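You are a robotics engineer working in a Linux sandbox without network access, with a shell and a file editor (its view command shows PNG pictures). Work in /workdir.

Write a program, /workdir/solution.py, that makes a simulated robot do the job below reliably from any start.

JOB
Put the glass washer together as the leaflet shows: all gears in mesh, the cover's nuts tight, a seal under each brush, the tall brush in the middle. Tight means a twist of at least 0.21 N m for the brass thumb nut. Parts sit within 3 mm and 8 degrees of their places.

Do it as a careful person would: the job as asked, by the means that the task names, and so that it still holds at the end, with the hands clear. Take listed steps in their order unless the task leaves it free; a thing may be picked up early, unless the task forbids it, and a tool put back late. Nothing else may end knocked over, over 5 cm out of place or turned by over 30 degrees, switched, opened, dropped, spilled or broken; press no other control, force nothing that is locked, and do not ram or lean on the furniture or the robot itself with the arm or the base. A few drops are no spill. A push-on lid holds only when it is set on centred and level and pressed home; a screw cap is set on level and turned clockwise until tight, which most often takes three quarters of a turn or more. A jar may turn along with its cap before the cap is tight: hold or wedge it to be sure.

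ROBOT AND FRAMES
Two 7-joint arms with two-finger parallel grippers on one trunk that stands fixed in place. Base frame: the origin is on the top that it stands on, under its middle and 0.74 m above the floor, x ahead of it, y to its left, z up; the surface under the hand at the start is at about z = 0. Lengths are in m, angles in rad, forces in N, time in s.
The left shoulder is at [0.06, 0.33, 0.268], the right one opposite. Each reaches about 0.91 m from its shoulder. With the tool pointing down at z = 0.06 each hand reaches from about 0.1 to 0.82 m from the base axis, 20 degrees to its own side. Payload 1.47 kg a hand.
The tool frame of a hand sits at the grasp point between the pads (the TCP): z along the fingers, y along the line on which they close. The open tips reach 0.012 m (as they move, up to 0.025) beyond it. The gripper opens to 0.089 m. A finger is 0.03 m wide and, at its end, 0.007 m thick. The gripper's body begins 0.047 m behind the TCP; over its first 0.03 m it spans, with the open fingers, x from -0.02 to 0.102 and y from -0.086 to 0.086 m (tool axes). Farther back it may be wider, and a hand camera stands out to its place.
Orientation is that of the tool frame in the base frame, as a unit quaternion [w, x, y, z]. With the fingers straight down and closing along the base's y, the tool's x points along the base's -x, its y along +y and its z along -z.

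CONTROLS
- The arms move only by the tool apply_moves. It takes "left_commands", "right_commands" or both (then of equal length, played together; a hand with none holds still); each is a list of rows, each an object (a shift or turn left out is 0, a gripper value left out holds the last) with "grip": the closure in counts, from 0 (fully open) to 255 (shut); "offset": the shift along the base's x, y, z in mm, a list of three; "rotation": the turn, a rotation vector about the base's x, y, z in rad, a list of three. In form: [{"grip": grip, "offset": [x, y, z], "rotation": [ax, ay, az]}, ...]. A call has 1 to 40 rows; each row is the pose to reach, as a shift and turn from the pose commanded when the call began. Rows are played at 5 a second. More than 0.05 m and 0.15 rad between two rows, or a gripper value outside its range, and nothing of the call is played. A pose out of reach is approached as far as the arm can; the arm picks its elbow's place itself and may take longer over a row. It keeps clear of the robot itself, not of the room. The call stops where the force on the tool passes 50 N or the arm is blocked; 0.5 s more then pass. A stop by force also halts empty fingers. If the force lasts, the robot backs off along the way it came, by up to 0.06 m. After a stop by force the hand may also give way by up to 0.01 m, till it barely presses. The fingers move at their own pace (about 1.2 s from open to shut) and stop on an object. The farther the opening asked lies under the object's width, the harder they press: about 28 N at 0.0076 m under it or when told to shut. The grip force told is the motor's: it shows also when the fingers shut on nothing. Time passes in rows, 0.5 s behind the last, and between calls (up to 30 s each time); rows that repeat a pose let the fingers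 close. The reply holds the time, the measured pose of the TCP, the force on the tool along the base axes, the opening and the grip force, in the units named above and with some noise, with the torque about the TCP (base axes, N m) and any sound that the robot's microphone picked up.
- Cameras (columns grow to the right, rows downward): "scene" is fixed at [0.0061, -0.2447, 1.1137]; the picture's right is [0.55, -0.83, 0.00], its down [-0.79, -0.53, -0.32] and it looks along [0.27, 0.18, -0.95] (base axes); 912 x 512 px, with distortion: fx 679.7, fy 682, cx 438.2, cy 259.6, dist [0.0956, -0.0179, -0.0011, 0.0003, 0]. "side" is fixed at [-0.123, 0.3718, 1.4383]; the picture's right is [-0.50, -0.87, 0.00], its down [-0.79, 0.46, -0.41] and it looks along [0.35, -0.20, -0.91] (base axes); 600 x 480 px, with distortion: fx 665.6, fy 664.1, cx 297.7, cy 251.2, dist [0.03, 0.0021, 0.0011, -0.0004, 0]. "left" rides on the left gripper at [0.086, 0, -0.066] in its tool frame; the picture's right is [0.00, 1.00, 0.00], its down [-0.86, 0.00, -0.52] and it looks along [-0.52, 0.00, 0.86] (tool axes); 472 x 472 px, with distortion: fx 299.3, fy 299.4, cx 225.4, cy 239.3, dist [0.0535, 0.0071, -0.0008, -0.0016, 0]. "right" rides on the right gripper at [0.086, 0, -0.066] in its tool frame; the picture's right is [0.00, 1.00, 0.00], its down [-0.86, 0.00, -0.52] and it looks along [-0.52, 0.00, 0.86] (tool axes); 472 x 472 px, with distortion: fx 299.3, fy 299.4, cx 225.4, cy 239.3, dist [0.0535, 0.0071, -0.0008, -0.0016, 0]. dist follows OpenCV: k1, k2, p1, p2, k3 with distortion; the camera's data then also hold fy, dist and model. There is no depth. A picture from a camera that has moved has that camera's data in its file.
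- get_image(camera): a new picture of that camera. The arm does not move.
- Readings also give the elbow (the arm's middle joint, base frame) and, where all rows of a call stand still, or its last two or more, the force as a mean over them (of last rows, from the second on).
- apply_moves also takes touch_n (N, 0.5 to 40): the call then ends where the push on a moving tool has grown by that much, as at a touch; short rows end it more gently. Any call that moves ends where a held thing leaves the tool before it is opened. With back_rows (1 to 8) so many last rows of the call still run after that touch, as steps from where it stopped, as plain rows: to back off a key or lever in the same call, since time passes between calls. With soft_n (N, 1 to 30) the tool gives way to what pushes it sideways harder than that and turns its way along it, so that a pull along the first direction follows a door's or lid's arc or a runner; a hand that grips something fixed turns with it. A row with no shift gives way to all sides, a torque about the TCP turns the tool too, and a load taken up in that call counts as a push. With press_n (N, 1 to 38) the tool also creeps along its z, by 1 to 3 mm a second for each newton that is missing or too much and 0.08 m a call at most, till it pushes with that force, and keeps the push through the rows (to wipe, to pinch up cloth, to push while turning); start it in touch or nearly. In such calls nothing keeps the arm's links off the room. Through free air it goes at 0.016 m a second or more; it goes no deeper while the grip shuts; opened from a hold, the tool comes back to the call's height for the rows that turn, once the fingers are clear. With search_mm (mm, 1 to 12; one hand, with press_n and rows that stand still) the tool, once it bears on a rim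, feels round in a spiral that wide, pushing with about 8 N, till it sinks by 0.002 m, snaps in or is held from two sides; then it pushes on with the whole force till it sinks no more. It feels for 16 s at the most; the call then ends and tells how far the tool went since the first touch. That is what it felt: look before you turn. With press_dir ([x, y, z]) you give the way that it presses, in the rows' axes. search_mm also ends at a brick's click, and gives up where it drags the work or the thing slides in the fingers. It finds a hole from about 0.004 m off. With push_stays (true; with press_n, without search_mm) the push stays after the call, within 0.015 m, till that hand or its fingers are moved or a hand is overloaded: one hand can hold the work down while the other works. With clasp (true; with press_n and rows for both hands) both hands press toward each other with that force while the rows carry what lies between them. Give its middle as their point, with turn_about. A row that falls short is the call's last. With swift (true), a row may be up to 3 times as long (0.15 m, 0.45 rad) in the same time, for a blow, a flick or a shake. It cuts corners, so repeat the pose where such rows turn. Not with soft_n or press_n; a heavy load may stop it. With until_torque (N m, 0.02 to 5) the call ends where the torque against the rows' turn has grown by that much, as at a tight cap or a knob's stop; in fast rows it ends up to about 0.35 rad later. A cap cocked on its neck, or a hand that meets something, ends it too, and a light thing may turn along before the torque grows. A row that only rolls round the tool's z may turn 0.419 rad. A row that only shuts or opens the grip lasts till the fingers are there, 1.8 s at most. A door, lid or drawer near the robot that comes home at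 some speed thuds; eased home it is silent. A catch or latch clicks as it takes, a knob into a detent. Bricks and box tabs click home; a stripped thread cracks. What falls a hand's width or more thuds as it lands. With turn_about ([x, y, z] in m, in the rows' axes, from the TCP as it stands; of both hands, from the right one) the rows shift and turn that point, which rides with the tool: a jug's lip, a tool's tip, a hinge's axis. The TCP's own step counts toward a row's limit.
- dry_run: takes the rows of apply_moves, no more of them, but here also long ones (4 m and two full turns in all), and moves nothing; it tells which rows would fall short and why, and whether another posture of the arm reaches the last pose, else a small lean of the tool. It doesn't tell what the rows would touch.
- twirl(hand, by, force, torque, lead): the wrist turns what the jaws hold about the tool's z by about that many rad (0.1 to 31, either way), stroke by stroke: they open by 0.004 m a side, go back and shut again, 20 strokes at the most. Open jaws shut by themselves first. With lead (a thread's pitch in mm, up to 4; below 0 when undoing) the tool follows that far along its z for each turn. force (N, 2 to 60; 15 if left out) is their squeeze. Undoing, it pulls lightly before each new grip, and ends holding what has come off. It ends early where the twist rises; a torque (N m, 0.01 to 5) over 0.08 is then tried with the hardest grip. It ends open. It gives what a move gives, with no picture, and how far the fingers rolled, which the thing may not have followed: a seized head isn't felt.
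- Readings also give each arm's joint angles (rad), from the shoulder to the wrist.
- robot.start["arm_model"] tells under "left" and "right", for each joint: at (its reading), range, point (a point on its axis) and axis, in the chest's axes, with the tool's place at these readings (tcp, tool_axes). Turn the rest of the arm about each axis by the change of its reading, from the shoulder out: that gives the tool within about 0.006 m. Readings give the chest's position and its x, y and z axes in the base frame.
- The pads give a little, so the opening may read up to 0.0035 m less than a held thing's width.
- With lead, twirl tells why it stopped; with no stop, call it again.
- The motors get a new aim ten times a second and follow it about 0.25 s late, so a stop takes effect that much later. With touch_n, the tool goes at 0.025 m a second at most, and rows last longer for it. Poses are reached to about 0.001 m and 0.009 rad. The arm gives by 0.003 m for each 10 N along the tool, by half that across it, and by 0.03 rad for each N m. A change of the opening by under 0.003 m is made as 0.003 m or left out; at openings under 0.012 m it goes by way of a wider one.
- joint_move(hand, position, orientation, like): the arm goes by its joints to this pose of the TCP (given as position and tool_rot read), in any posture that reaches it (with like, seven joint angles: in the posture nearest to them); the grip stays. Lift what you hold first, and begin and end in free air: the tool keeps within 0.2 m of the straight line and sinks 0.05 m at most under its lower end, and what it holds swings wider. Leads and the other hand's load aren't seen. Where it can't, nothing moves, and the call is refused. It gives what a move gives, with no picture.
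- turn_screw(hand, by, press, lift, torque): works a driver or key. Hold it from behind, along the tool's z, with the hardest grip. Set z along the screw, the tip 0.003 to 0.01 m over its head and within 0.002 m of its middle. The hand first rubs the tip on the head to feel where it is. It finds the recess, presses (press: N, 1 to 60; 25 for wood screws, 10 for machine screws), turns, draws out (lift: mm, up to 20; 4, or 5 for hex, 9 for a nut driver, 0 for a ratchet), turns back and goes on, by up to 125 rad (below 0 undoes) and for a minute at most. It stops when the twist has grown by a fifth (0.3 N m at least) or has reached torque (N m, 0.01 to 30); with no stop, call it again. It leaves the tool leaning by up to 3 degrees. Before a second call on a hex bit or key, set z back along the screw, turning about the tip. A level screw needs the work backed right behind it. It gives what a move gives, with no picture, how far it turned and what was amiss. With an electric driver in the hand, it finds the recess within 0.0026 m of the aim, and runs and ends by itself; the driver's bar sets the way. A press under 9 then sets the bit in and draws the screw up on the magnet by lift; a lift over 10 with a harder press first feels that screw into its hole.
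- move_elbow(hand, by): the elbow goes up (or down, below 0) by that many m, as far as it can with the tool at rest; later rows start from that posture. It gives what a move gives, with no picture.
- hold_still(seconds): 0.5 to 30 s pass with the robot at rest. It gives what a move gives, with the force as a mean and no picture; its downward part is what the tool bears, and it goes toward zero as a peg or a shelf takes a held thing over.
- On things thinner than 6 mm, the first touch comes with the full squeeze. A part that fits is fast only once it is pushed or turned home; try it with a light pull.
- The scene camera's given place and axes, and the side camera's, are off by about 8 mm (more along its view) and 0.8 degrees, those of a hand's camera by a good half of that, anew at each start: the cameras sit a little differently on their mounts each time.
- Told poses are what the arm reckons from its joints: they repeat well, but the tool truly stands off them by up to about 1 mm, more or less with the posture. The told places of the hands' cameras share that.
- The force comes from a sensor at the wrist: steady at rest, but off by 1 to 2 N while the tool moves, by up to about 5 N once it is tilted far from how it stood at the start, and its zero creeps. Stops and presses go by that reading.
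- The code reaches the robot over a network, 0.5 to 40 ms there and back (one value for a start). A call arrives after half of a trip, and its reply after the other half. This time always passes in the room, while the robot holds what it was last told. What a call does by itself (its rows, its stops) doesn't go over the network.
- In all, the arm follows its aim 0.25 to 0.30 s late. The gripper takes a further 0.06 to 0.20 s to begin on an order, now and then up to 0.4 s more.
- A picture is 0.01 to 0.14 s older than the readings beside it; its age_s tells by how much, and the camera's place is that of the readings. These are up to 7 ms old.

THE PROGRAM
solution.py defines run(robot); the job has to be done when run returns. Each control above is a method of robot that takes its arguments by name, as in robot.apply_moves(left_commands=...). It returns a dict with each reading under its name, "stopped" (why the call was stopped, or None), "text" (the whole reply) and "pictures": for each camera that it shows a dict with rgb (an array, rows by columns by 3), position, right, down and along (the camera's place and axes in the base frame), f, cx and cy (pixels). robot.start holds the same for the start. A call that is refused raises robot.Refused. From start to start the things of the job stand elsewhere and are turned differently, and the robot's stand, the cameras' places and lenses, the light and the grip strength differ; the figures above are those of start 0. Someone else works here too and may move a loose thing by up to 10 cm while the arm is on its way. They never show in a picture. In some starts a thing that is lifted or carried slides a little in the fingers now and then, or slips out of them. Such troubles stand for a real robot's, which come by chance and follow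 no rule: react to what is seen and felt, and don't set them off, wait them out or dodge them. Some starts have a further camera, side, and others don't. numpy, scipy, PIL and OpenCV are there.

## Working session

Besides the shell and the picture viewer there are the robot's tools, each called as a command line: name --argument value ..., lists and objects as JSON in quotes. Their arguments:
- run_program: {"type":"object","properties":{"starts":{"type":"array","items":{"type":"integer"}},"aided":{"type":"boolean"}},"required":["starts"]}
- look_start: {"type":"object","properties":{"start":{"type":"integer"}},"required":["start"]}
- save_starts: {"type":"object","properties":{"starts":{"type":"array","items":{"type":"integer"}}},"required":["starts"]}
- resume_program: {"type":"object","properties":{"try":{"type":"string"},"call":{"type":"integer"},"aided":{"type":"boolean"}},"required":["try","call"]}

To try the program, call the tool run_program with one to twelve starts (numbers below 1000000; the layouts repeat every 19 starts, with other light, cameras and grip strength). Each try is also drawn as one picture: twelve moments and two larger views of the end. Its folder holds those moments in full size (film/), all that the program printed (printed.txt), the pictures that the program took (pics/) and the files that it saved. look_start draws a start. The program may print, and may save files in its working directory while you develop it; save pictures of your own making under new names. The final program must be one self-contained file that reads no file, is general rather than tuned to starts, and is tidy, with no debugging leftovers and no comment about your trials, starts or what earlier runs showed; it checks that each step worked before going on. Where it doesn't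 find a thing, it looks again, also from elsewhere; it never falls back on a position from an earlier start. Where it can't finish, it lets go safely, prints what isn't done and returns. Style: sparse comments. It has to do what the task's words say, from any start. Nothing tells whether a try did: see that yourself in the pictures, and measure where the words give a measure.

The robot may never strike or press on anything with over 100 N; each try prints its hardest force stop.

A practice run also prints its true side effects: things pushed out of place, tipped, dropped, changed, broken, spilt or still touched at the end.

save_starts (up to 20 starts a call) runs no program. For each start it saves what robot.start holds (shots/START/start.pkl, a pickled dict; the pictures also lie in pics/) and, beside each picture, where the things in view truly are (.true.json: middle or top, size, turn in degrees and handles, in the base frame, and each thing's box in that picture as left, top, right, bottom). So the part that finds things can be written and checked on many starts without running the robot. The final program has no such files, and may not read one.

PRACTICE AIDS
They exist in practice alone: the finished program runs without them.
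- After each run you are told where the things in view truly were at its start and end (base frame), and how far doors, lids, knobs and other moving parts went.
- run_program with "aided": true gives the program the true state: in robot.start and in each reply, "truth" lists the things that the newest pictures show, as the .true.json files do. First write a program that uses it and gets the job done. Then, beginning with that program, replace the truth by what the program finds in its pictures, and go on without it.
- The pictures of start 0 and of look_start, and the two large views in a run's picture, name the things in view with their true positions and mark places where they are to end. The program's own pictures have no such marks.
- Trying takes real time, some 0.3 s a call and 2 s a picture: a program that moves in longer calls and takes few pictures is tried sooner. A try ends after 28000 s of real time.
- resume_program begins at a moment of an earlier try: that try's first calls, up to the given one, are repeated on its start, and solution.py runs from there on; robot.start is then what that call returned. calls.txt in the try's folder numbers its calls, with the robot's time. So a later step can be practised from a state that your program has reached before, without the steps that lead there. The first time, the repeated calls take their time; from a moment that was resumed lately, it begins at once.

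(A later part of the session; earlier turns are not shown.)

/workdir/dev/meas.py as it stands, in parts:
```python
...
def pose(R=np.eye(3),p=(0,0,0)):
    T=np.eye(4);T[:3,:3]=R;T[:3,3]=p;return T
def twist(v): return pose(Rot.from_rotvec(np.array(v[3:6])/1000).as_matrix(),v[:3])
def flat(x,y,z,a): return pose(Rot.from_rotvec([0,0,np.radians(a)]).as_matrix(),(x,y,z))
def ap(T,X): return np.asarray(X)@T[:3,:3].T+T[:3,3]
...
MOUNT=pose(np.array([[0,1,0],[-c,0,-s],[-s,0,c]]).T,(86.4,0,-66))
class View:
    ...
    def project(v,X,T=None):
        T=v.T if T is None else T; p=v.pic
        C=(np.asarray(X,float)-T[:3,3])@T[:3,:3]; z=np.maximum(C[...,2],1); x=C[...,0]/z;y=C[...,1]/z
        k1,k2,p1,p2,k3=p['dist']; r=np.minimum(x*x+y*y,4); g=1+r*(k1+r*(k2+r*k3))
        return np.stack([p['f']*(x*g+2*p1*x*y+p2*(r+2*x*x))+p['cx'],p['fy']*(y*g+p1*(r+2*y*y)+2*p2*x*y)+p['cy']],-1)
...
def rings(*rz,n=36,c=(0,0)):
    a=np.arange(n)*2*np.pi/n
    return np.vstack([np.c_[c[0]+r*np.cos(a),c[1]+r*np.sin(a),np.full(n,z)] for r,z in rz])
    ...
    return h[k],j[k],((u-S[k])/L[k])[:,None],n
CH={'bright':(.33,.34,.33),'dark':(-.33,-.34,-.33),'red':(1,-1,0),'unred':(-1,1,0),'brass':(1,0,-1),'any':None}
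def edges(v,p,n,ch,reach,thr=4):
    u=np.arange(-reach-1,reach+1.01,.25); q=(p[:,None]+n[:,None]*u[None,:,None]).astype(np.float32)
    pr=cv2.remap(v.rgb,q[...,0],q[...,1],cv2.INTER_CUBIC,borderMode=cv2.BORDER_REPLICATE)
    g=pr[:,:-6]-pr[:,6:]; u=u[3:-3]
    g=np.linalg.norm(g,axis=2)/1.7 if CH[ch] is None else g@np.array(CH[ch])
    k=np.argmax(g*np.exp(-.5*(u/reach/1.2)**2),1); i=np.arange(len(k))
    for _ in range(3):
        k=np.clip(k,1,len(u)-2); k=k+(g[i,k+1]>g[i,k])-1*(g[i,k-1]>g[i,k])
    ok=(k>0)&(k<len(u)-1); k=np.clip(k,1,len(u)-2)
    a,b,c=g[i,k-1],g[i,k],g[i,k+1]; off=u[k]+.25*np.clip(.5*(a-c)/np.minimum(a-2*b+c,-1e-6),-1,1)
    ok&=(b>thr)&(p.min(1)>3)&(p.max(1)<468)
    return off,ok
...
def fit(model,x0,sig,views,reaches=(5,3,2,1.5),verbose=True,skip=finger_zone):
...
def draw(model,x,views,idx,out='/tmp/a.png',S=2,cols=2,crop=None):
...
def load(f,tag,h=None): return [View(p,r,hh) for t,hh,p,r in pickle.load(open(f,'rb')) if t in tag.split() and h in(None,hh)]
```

View /tmp/a.png

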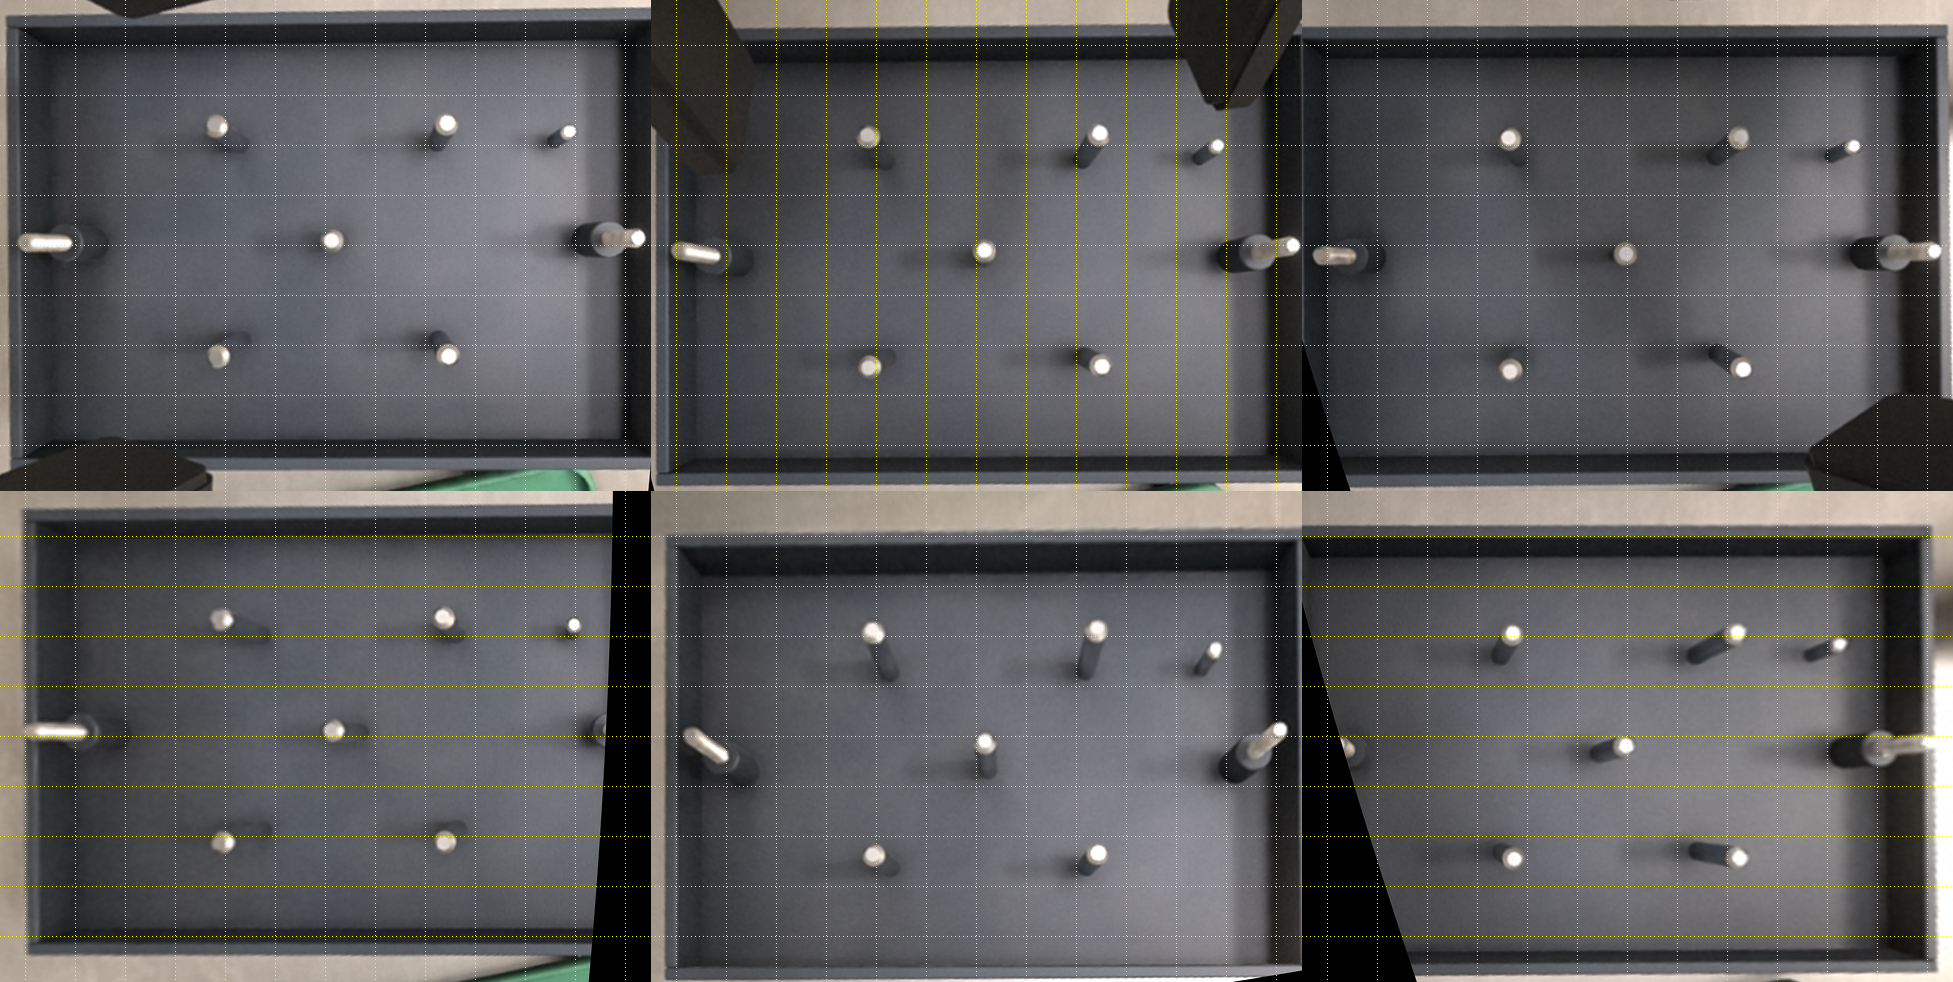

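```bash
cd /workdir; cat > dev/t2.py <<'EOF'
from meas import *
B=load('runs/004_start0/log.pkl','base');Tr=load('runs/004_start0/log.pkl','tray')
Tb=flat(280,54,0,173)
a=42.43
P=ap(Tb,[(0,0,78),(a,a,78),(-a,a,78),(-a,-a,78),(a,-a,78)])
obs=[]
for v in B:
    g=v.rgb.mean(2);t=cv2.morphologyEx(g,cv2.MORPH_TOPHAT,np.ones((31,31)))
    n,l,st,c=cv2.connectedComponentsWithStats((t>55).astype(np.uint8))
    for k,p in enumerate(v.project(P)):
        d=np.linalg.norm(c-p,axis=1)+1e3*(st[:,4]<20);i=d.argmin()
        if d[i]<25 and 15<c[i].min() and c[i].max()<455: obs.append((v,k,c[i]))
f=lambda x:np.concatenate([v.project(x[6:].reshape(-1,3)[k],v.told@twist(x[:6]))-c for v,k,c in obs])
s=least_squares(f,np.r_[np.zeros(6),P.ravel()],loss='soft_l1');print(s.x[:6],ap(np.linalg.inv(Tb),s.x[6:].reshape(-1,3)),np.std(s.fun))
seals=np.array([[394,-182],[393,-237],[392,-292],[390,-347],[389,-402]],float)
V=B+Tr
for mode in ('told','tool','mix'):
  def model(x):
    T=flat(x[6],x[7],0,x[8]);a,z,r1,r2,h,px,py,pz,pr1,pr2,ph,sr,s0,s1=x[9:23]
    pcs=[(ap(T,rings((r1,z-h),(r2,z),c=c)),'bright') for c in [(0,0),(a,a),(-a,a),(-a,-a),(a,-a)]]+[(ap(T,rings((pr1,pz-ph),(pr2,pz),c=(px,py))),'bright')]
    sp=[(rings((sr,s0),(sr,s1),c=c),'red') for c in x[23:33].reshape(-1,2)]
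    def cam(v):
        if mode=='told':return v.told
        if mode=='tool':return v.tool@MOUNT
        return pose((v.told@np.linalg.inv(MOUNT))[:3,:3],v.tool[:3,3])@MOUNT
    return [(cam(v)@twist(x[:6])@(twist(x[33+6*k:39+6*k]) if len(x)>33 else np.eye(4)),pcs if k<len(B) else sp) for k,v in enumerate(V)]
  x0=np.r_[s.x[:6],280,54,173,a,79,4,2.5,2,92.4,42.4,71,3,2,1.5,12.5,5,15,seals.ravel()]
  x=fit(model,x0,[10]*33,V,reaches=(5,4,3,2,2));print(mode,x)
  if mode=='told':
    draw(model,x,V,[1,4,13,15]); pickle.dump(x,open('/tmp/x0.pkl','wb'))
    y=fit(model,np.r_[x,np.zeros(6*len(V))],[10]*33+[.2,.2,.2,.4,.4,.4]*len(V),V,reaches=(2,1.5));print(y[:33])
    for v,e in zip(V,y[33:].reshape(-1,6)): print(v.T[:3,:3]@e[:3],v.T[:3,:3]@e[3:],(v.tool@MOUNT)[:3,3]-v.told[:3,3])
EOF
time python3 dev/t2.py
```

```text
[ 0.25  1.85 14.35 -5.73 11.63 -1.65] [[  0.77  -0.46  78.53]
 [ 40.84  40.44  78.85]
 [-40.47  39.83  78.24]
 [-39.65 -41.48  77.96]
 [ 41.58 -40.55  78.79]] 0.49410429074901746
n [115, 161, 140, 114, 145, 103, 100, 148, 131, 106, 151, 135, 267, 329, 274, 359, 272, 359, 262, 338, 226] mad [0.58 0.64 0.87 0.5  0.87 1.1  0.6  0.65 0.84 0.52 0.52 0.84 0.32 0.33 0.24 0.28 0.26 0.3  0.32 0.47 0.29]
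told [   1.1     1.08   13.83  -10.23    5.86    5.8   279.62   54.44  173.04   40.68   80.05    3.59    2.66    2.44   91.24   44.17   71.01    2.57    1.13    2.81   12.47
   14.43   15.13  393.49 -181.63  392.13 -236.34  390.75 -290.99  389.33 -345.65  387.96 -400.35]
n [111, 150, 132, 114, 139, 96, 99, 139, 119, 102, 145, 136, 267, 328, 273, 359, 272, 359, 261, 340, 225] mad [0.51 0.3  0.63 0.49 0.36 0.71 0.63 0.49 0.73 0.49 0.35 0.6  0.26 0.3  0.26 0.27 0.24 0.28 0.29 0.32 0.27]
[   1.18    1.3    14.32   -8.71    5.66    5.4   279.63   54.46  173.1    40.55   79.89    3.7     2.67    2.09   91.31   44.19   69.87    2.66    1.59    2.22   12.46
   14.06   14.73  393.44 -181.64  392.11 -236.31  390.75 -290.93  389.34 -345.56  387.98 -400.23]
[-0.06  0.07 -0.07] [ 0.06  0.09 -0.01] [-0.1  -0.55 -0.49]
[-0.08 -0.13 -0.08] [-0.06  0.12 -0.08] [ 0.46 -0.69 -0.41]
[-0.01 -0.03  0.08] [-0.02  0.01  0.  ] [ 0.52 -0.52  0.05]
[-0.   -0.   -0.06] [ 0.04 -0.01 -0.01] [ 0.14 -0.41 -0.44]
[ 0.11 -0.09  0.04] [-0.02 -0.06 -0.01] [ 0.44 -0.51 -0.14]
[0.06 0.03 0.1 ] [ 0.02 -0.04  0.  ] [ 0.5  -0.57 -0.14]
[ 0.   -0.   -0.05] [ 0.   -0.03  0.02] [ 0.36 -0.43 -0.43]
[-0.01  0.14 -0.07] [ 0.08 -0.06  0.02] [ 0.36 -0.33 -0.43]
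[ 0.06 -0.02  0.06] [-0.01 -0.05 -0.01] [ 0.6  -0.81 -0.31]
[-0.06  0.07 -0.01] [0.03 0.05 0.02] [ 0.25 -0.3   0.  ]
[ 0.06  0.07 -0.04] [-0.01 -0.04  0.01] [ 0.54 -0.56 -0.64]
[-0.06 -0.1   0.1 ] [-0.08  0.06 -0.  ] [ 0.18 -0.83 -0.15]
[-0.03 -0.09  0.07] [-0.09  0.02 -0.03] [ 0.51 -0.74 -0.05]
[-0.07  0.06  0.04] [0.06 0.06 0.03] [ 0.5  -0.62 -0.4 ]
[-0.07  0.04 -0.01] [ 0.05  0.08 -0.02] [ 0.38 -0.55 -0.14]
[ 0.07  0.12 -0.1 ] [ 0.1  -0.08 -0.  ] [ 0.68 -0.18 -0.54]
[-0.1   0.03 -0.01] [ 0.05  0.12 -0.04] [ 0.05 -0.77 -0.18]
[ 0.05 -0.07 -0.04] [-0.04 -0.05 -0.05] [ 0.33 -1.06 -0.46]
[ 0.13 -0.12  0.02] [-0.16 -0.17  0.02] [ 0.46 -0.92 -0.14]
[-0.12  0.23 -0.02] [0.21 0.12 0.09] [ 0.29 -0.25 -0.21]
[ 0.14 -0.2   0.04] [-0.3  -0.2   0.01] [ 0.31 -0.51 -0.19]
n [123, 167, 133, 130, 152, 97, 93, 139, 116, 114, 162, 129, 267, 329, 274, 359, 272, 358, 262, 339, 225] mad [0.49 0.41 0.52 0.78 0.72 0.52 0.83 0.37 0.44 0.7  0.43 0.59 0.55 0.34 0.33 0.41 0.27 0.47 0.39 0.34 0.29]
tool [   1.59    1.1    13.67  -10.54    2.98    9.53  280.16   53.94  172.85   40.73   79.77    3.88    2.76    1.8    90.8    42.38   71.36    5.29    2.      1.14   12.45
   13.9    14.74  394.32 -182.2   392.8  -236.94  391.29 -291.62  389.7  -346.3   388.12 -401.  ]
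n [116, 162, 133, 120, 151, 94, 97, 143, 110, 109, 144, 125, 267, 329, 274, 359, 272, 358, 261, 340, 225] mad [0.77 0.46 0.56 0.5  0.63 0.52 0.6  0.43 0.56 0.51 0.37 0.49 0.31 0.33 0.26 0.41 0.31 0.4  0.3  0.36 0.36]
mix [   1.37    1.28   13.7    -9.62    4.51    6.95  280.13   53.93  173.03   40.69   80.      3.84    2.54    2.01   92.17   41.88   69.91   -1.59    2.48    4.13   12.45
   14.07   14.9   394.04 -182.29  392.66 -236.98  391.22 -291.61  389.74 -346.27  388.31 -400.92]
real	0m4.920s
user	0m7.854s
sys	0m0.183s
```

```bash
cd /workdir; sed -i 's/a,79,4,2.5,2,92.4,42.4,71,3,2,1.5/40.6,80,4,2.5,2,88.5,40.6,70,3,2,1.5/; s/280,54,173,/279.6,54.4,173.5,/' dev/t2.py
python3 - <<'EOF'
s=open('/workdir/dev/meas.py').read()
s=s.replace("    g=pr[:,:-6]-pr[:,6:]","    if ch in('red','unred','brass'): pr=pr*250/(pr.sum(2,keepdims=True)+30)\n    if ch=='log': pr=80*np.log(np.maximum(pr,0)+10)\n    g=pr[:,:-6]-pr[:,6:]").replace("'any':None","'any':None,'log':(.33,.34,.33)")
open('/workdir/dev/meas.py','w').write(s)
EOF
sed -i "s/'bright'/'log'/g; s/draw(model,x,V,\[1,4,13,15\])/draw(model,x,V,[1,7,13,15],S=3,crop=900)/" dev/t2.py; python3 dev/t2.py | cut -c1-250
```

```text
[ 0.25  1.85 14.35 -5.73 11.63 -1.65] [[  0.77  -0.46  78.53]
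 [ 40.84  40.44  78.85]
 [-40.47  39.83  78.24]
 [-39.65 -41.48  77.96]
 [ 41.58 -40.55  78.79]] 0.49410429074901746
n [128, 180, 145, 130, 155, 120, 131, 182, 155, 133, 173, 158, 274, 339, 279, 369, 279, 370, 269, 354, 230] mad [0.42 0.58 0.72 0.5  0.63 0.8  0.7  0.68 0.63 0.68 0.5  0.71 0.32 0.34 0.25 0.38 0.27 0.35 0.3  0.47 0.24]
told [   1.28    0.99   13.89  -10.38    4.97    6.54  279.65   54.48  173.01   40.73   80.11    3.89    2.6     2.27   89.72   41.02   81.      2.07   -5.95   17.86   12.44
    9.71   14.95  393.77 -181.64  392.37 -236.33  390.91 -291.08  389.48 -345.74  387.98 -400.46]
n [126, 173, 138, 126, 153, 112, 123, 177, 153, 129, 167, 152, 272, 339, 279, 369, 279, 370, 269, 353, 230] mad [0.37 0.21 0.32 0.42 0.28 0.35 0.58 0.32 0.36 0.34 0.26 0.43 0.23 0.26 0.25 0.31 0.23 0.3  0.28 0.38 0.23]
[   1.38    0.98   13.77  -10.35    4.67    6.26  279.67   54.47  173.07   40.75   80.17    4.02    2.54    2.     89.94   40.95   81.46    1.85   -6.12   18.58   12.44
    9.5    14.76  393.8  -181.57  392.41 -236.29  390.97 -291.08  389.53 -345.76  388.05 -400.53]
[-0.05  0.07  0.01] [0.06 0.04 0.02] [-0.1  -0.55 -0.49]
[-0.01 -0.21 -0.11] [-0.1   0.07 -0.04] [ 0.46 -0.69 -0.41]
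[ 0.07 -0.02  0.09] [-0.01 -0.05 -0.04] [ 0.52 -0.52  0.05]
[-0.01  0.02 -0.01] [ 0.03  0.02 -0.01] [ 0.14 -0.41 -0.44]
[ 0.09 -0.09  0.04] [-0.01 -0.03  0.01] [ 0.44 -0.51 -0.14]
[ 0.08 -0.04  0.08] [-0.03 -0.05  0.01] [ 0.5  -0.57 -0.14]
[ 0.07  0.   -0.04] [ 0.   -0.08  0.02] [ 0.36 -0.43 -0.43]
[-0.08  0.16 -0.18] [ 0.09 -0.05 -0.02] [ 0.36 -0.33 -0.43]
[0.06 0.01 0.03] [ 0.   -0.04 -0.01] [ 0.6  -0.81 -0.31]
[-0.14  0.1   0.02] [0.07 0.11 0.05] [ 0.25 -0.3   0.  ]
[ 0.02  0.07 -0.04] [ 0.   -0.01 -0.02] [ 0.54 -0.56 -0.64]
[-0.08 -0.07  0.09] [-0.04  0.04 -0.01] [ 0.18 -0.83 -0.15]
[-0.06 -0.13  0.04] [-0.16  0.06 -0.04] [ 0.51 -0.74 -0.05]
[-0.04  0.09  0.15] [ 0.17  0.   -0.04] [ 0.5  -0.62 -0.4 ]
[-0.01 -0.02 -0.1 ] [-0.05 -0.01  0.01] [ 0.38 -0.55 -0.14]
[ 0.13  0.12 -0.15] [ 0.14 -0.15  0.03] [ 0.68 -0.18 -0.54]
[-0.07  0.04 -0.06] [ 0.06  0.08 -0.03] [ 0.05 -0.77 -0.18]
[ 0.07 -0.14 -0.04] [-0.19 -0.07 -0.11] [ 0.33 -1.06 -0.46]
[ 0.06 -0.1   0.02] [-0.15 -0.09  0.06] [ 0.46 -0.92 -0.14]
[-0.12  0.19  0.14] [0.11 0.08 0.07] [ 0.29 -0.25 -0.21]
[ 0.04 -0.05  0.  ] [-0.08 -0.05  0.04] [ 0.31 -0.51 -0.19]
n [118, 165, 154, 125, 155, 127, 114, 163, 147, 135, 167, 159, 272, 339, 279, 369, 279, 370, 269, 352, 230] mad [0.59 0.46 0.56 0.66 0.77 0.5  0.65 0.43 0.6  0.7  0.47 0.66 0.61 0.32 0.36 0.4  0.27 0.54 0.35 0.36 0.24]
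tool [   1.7     0.98   13.28  -10.76    2.34   10.36  280.16   53.93  172.78   40.86   79.95    3.94    2.58    2.21   85.9    40.93   70.18    3.      7.72    1.5    12.46
    8.7    14.25  394.64 -181.93  393.1  -236.81  391.48 -291.73  389.87 -346.56  388.16 -401.45]
n [116, 175, 153, 124, 155, 126, 115, 170, 140, 129, 177, 160, 272, 339, 279, 369, 279, 370, 269, 351, 229] mad [0.73 0.52 0.54 0.53 0.67 0.6  0.57 0.54 0.56 0.44 0.54 0.61 0.27 0.33 0.26 0.4  0.25 0.4  0.29 0.42 0.28]
mix [   1.49    1.13   13.35  -10.04    3.77    7.94  280.12   53.92  172.95   40.82   79.96    3.92    2.6     2.19   87.87   39.49   68.43    3.      6.35    1.5    12.46
    9.21   14.4   394.37 -182.06  392.93 -236.88  391.42 -291.74  389.91 -346.49  388.31 -401.34]
```

View /tmp/a.png

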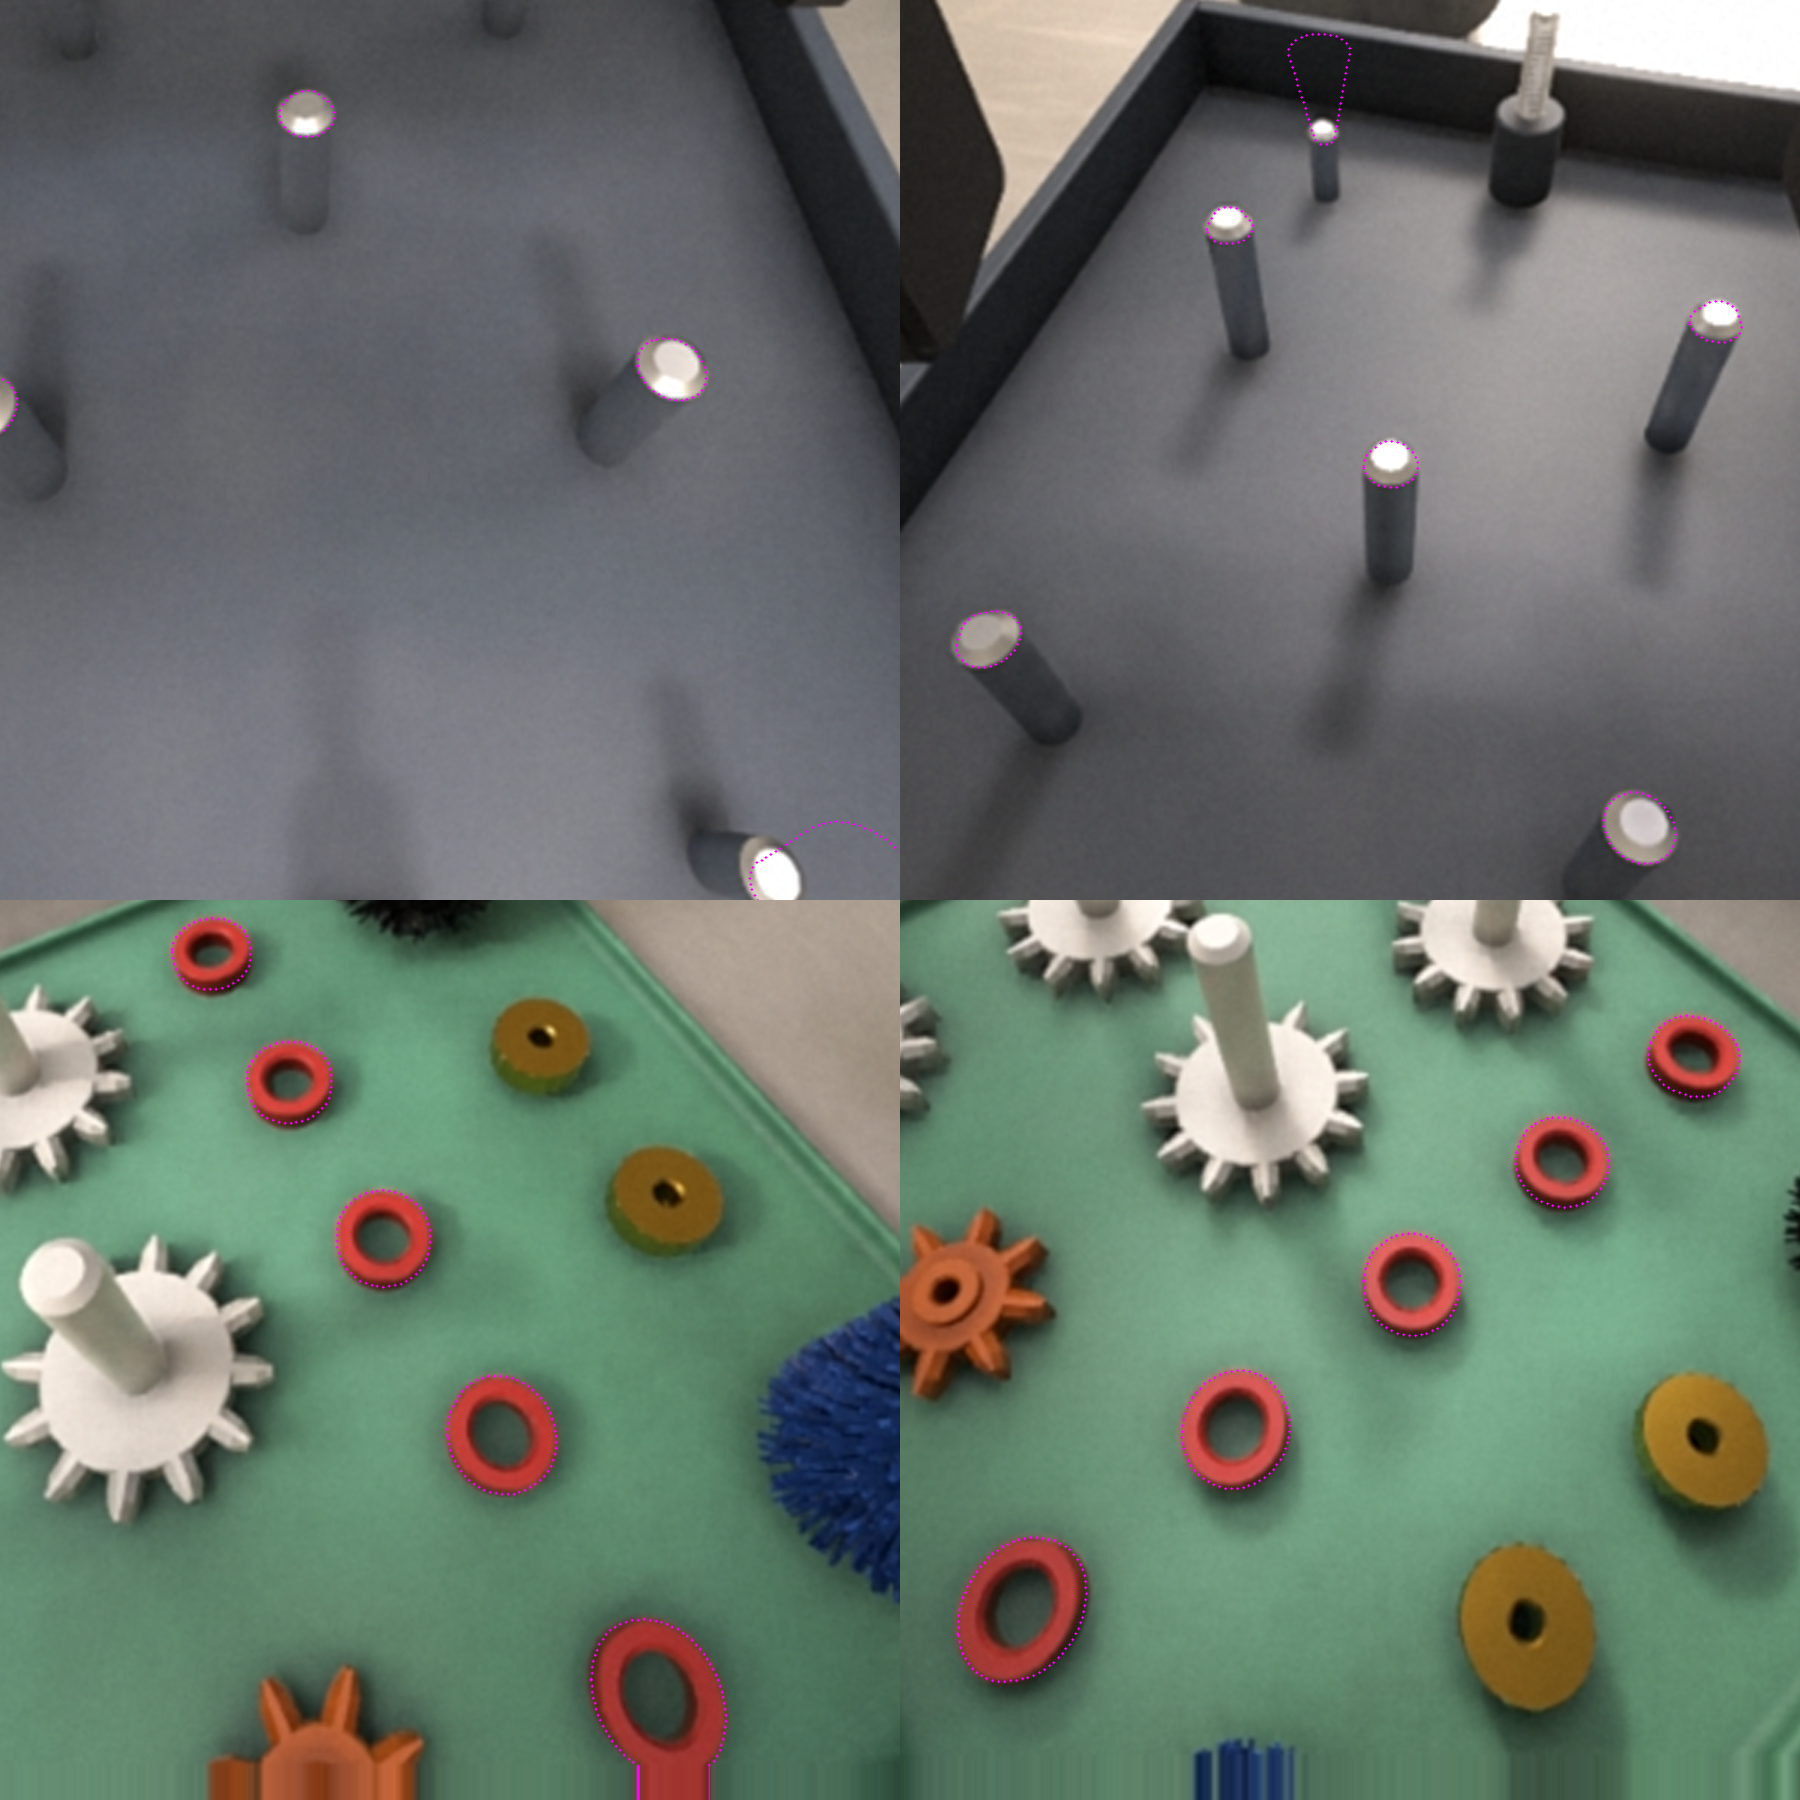

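```bash
cd /workdir; python3 -c "
import cv2,numpy as np
P='runs/004_start0/pics/'
def c(n): 
    im=cv2.imread(P+n+'.png')[::-1,::-1][:220].astype(float); im=(255*(im/160).clip(0,1)**.6).astype(np.uint8)
    return cv2.resize(im,None,fx=4,fy=4,interpolation=cv2.INTER_CUBIC)
cv2.imwrite('/tmp/a.png',np.vstack([c('025_right'),c('029_right')]))"
```

```text
(no output)
```

View /tmp/a.png

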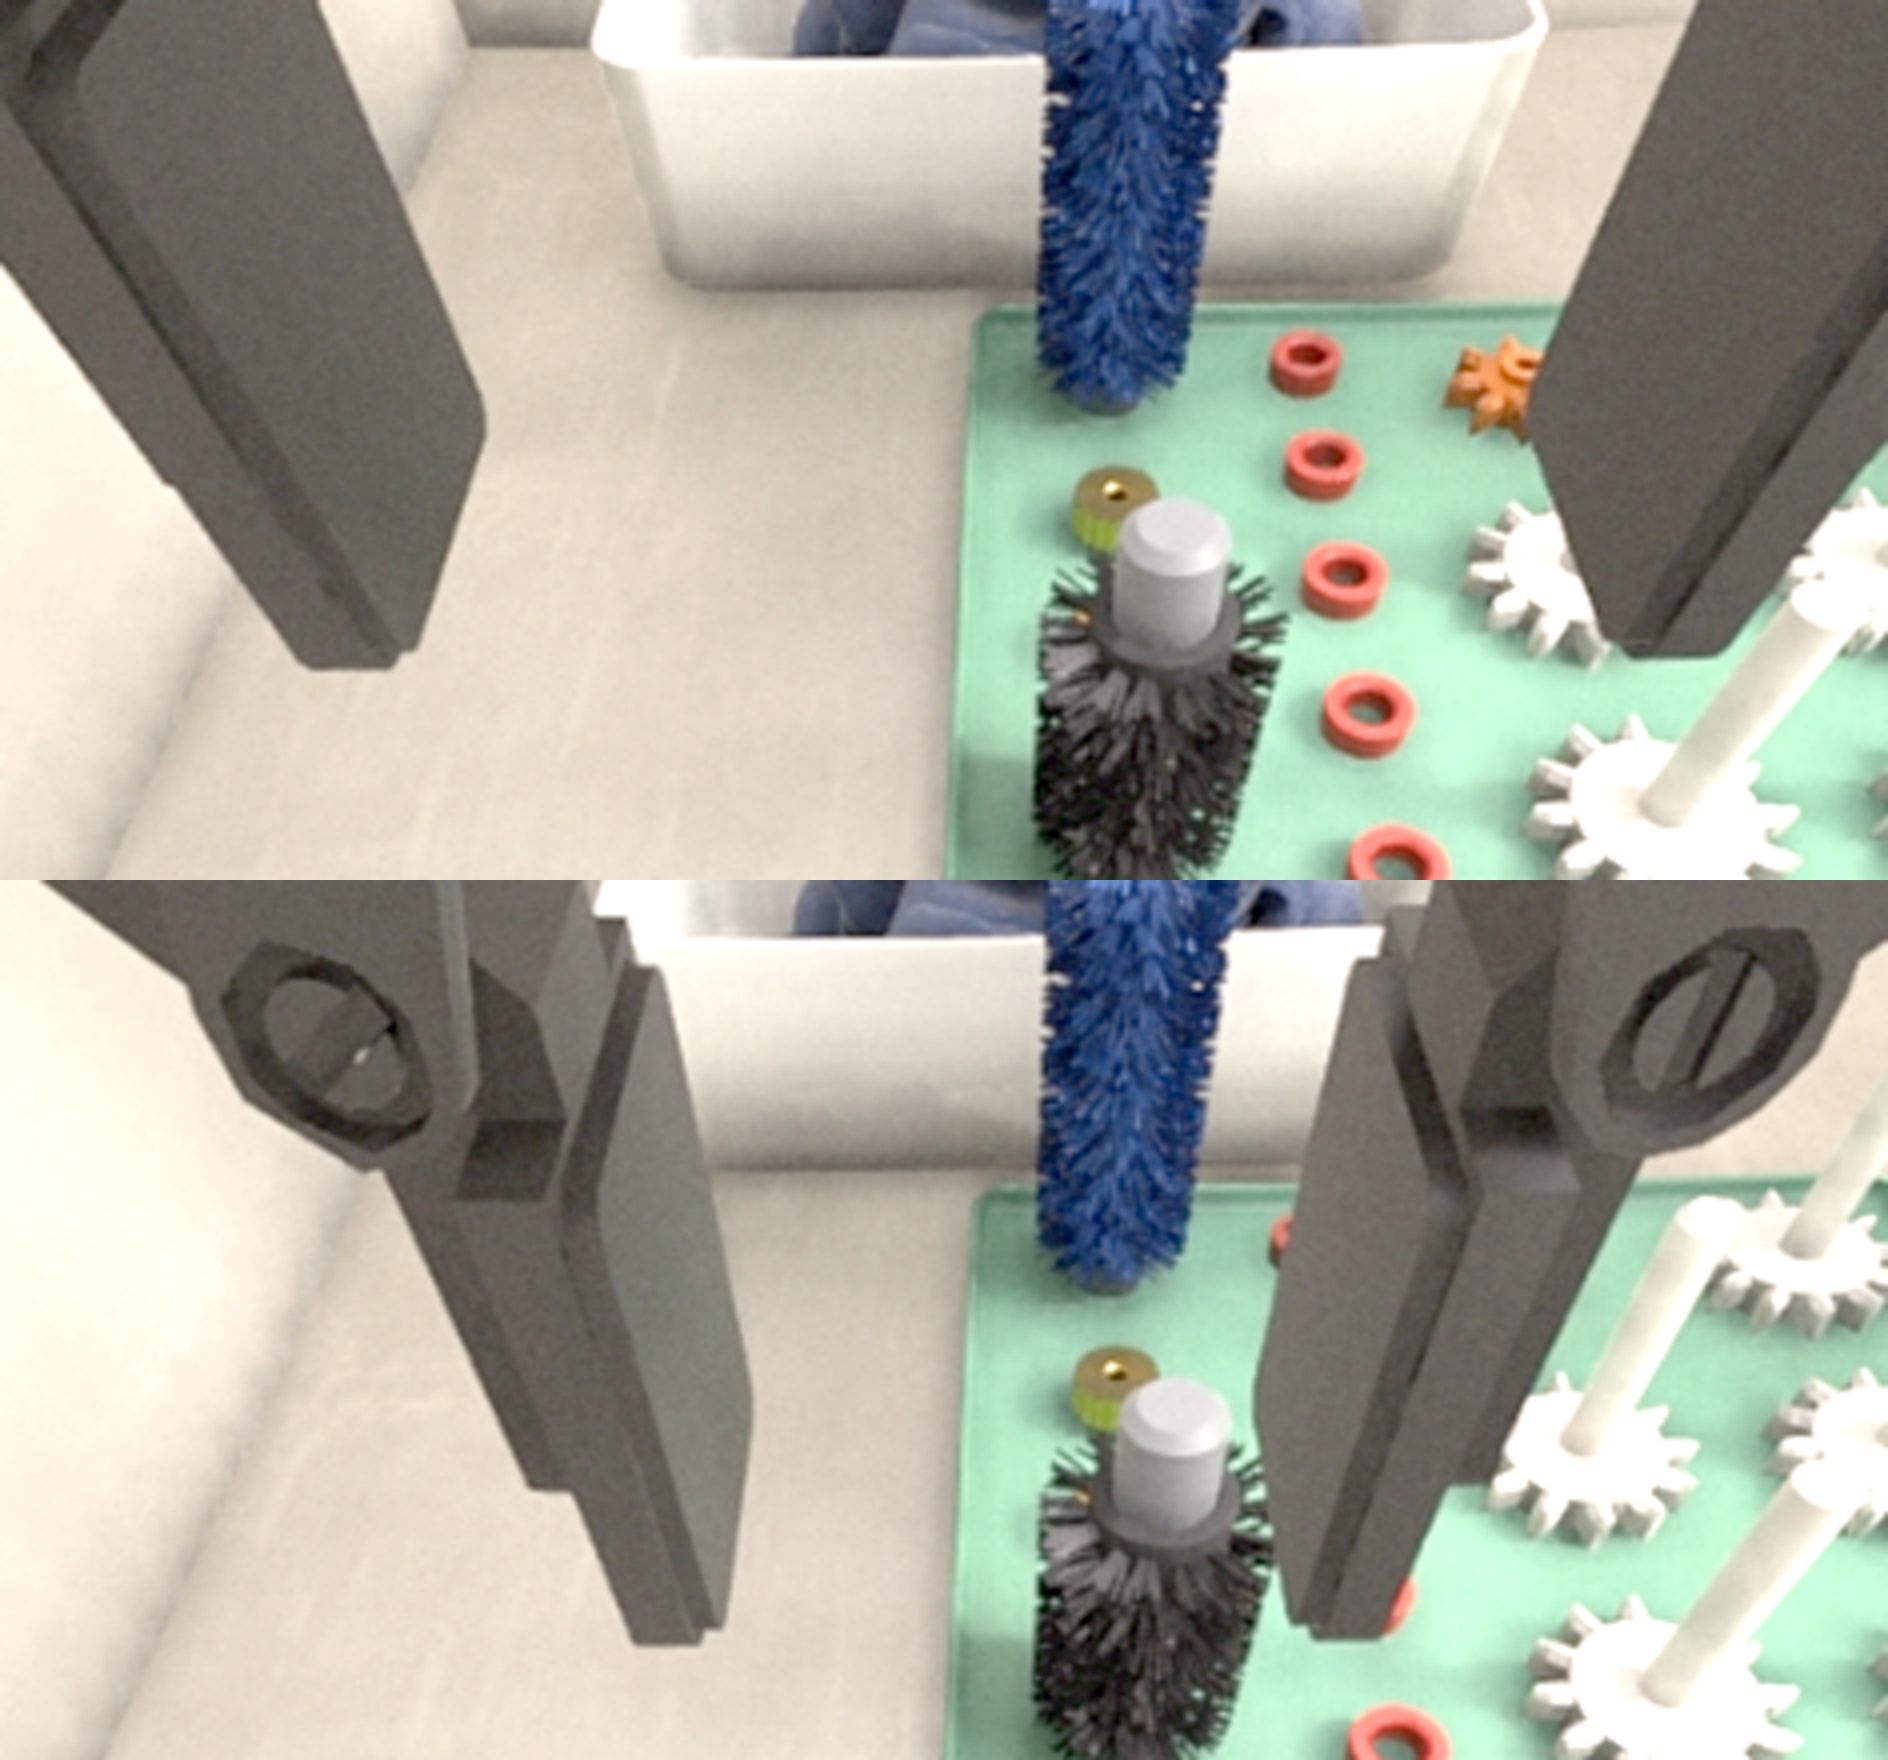

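```bash
cd /workdir; cat >> dev/meas.py <<'EOF'
def tipz(gap): return 12.14-42.04+np.sqrt(55**2-(gap/2-9)**2)
def plate(w,y0,y1,z0,z1,c): return np.array([(s*x,y,z) for s in(-1,1) for y in(y0,y1) for x,z in((w,z0),(w,z1-c),(w-c,z1))])
def inside(poly,p,m=0):
    h=cv2.convexHull(poly.astype(np.float32))[:,0];d=np.roll(h,-1,0)-h;n=np.c_[d[:,1],-d[:,0]]/np.linalg.norm(d,axis=1)[:,None]
    return ((p[:,None]-h[None])*n[None]).sum(2).max(1)<m
def fingers(v,Tc,Tt,g):
    pw,py,pz,bw,by,bz=g;out=[];t=tipz(v.gap);h=v.gap/2;Ti=np.linalg.inv(Tt)
    for s in(-1,1):
        pad=ap(Tt,plate(pw,s*(h+py),s*(h+2),t-50,t+pz,2));back=ap(Tt,plate(bw,s*(h+2),s*(h+by),t-50,t+bz,2))
        def fp(X,p,n,i,j,back=back):
            X=ap(Ti,X);return ~inside(v.project(back,Tc),p,2)&(X[:,2]>t-46)&((X[:,2]<t-5)|(abs(X[:,0])<11))&(v.gap>20)
        def fb(X,p,n,i,j,pad=pad):
            X=ap(Ti,X);return ~inside(v.project(pad,Tc),p,2)&(X[:,2]>t-13)&((X[:,2]<t-4)|(abs(X[:,1])<h+by-.8))
        out+=[(pad,'dark',fp),(back,'dark',fb)]
    return out
noskip=lambda p:np.zeros(len(p),bool)
EOF
cat > dev/t3.py <<'EOF'
from meas import *
F=load('runs/004_start0/log.pkl','finger')[:5]+load('runs/004_start0/log.pkl','tray')[:4]
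def model(x): return [(MOUNT@twist(x[:6]),fingers(v,MOUNT@twist(x[:6]),np.eye(4),x[6:12])) for v in F]
x0=np.r_[1.3,1,13.8,-10,5,6, 15,0,-1,16,7,0]
x=fit(model,x0,[10]*6+[.01]*6,F,reaches=(8,5,3,2),skip=noskip);print(x)
x=fit(model,x,[10]*6+[.01,1,1,1,1,.01],F,reaches=(3,2,1.5,1.5),skip=noskip);print(x)
draw(model,x,F,[0,2,3,5])
im=cv2.imread('/tmp/a.png');cv2.imwrite('/tmp/a.png',np.vstack([im[:420],im[944:944+420]]))
for k in range(len(F)):
    G=[F[k]];m=lambda y:[(MOUNT@twist(y),fingers(v,MOUNT@twist(y),np.eye(4),x[6:12])) for v in G]
    print(G[0].gap,fit(m,x[:6],[10]*6,G,reaches=(2,1.5),skip=noskip,verbose=False))
EOF
python3 dev/t3.py
```

```text
n [343, 320, 279, 206, 40, 332, 268, 339, 267] mad [0.45 0.28 0.54 0.34 0.3  0.45 0.43 0.42 0.41]
[ 1.66  2.07 12.58  2.87  2.16  6.69 14.98  0.04 -0.99 15.98  6.99 -0.01]
n [344, 321, 277, 192, 37, 331, 269, 338, 264] mad [0.2  0.21 0.24 0.21 0.38 0.14 0.15 0.19 0.19]
[ 1.82  1.21 12.86 -7.83  1.06  7.09 14.98  0.15 -0.83 15.71  7.09 -0.01]
88.9 [ 1.67  1.23 12.96 -7.72  2.31  6.7 ]
68.0 [ 1.57  0.97 12.83 -9.99  3.1   6.25]
46.800000000000004 [ 1.53  1.51 12.99 -4.83  3.8   6.96]
25.9 [  1.62   0.86  12.98 -10.65   3.5    7.83]
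14.0 [ 2.24  1.3  15.15 -8.06  1.42 14.97]
88.9 [ 1.53  1.05 12.88 -9.58  3.29  6.23]
88.9 [ 1.48  1.14 12.83 -8.58  3.86  6.31]
88.9 [ 2.08  1.13 12.89 -8.65 -1.27  7.44]
88.9 [ 2.    1.08 12.89 -9.39 -0.87  7.33]
```

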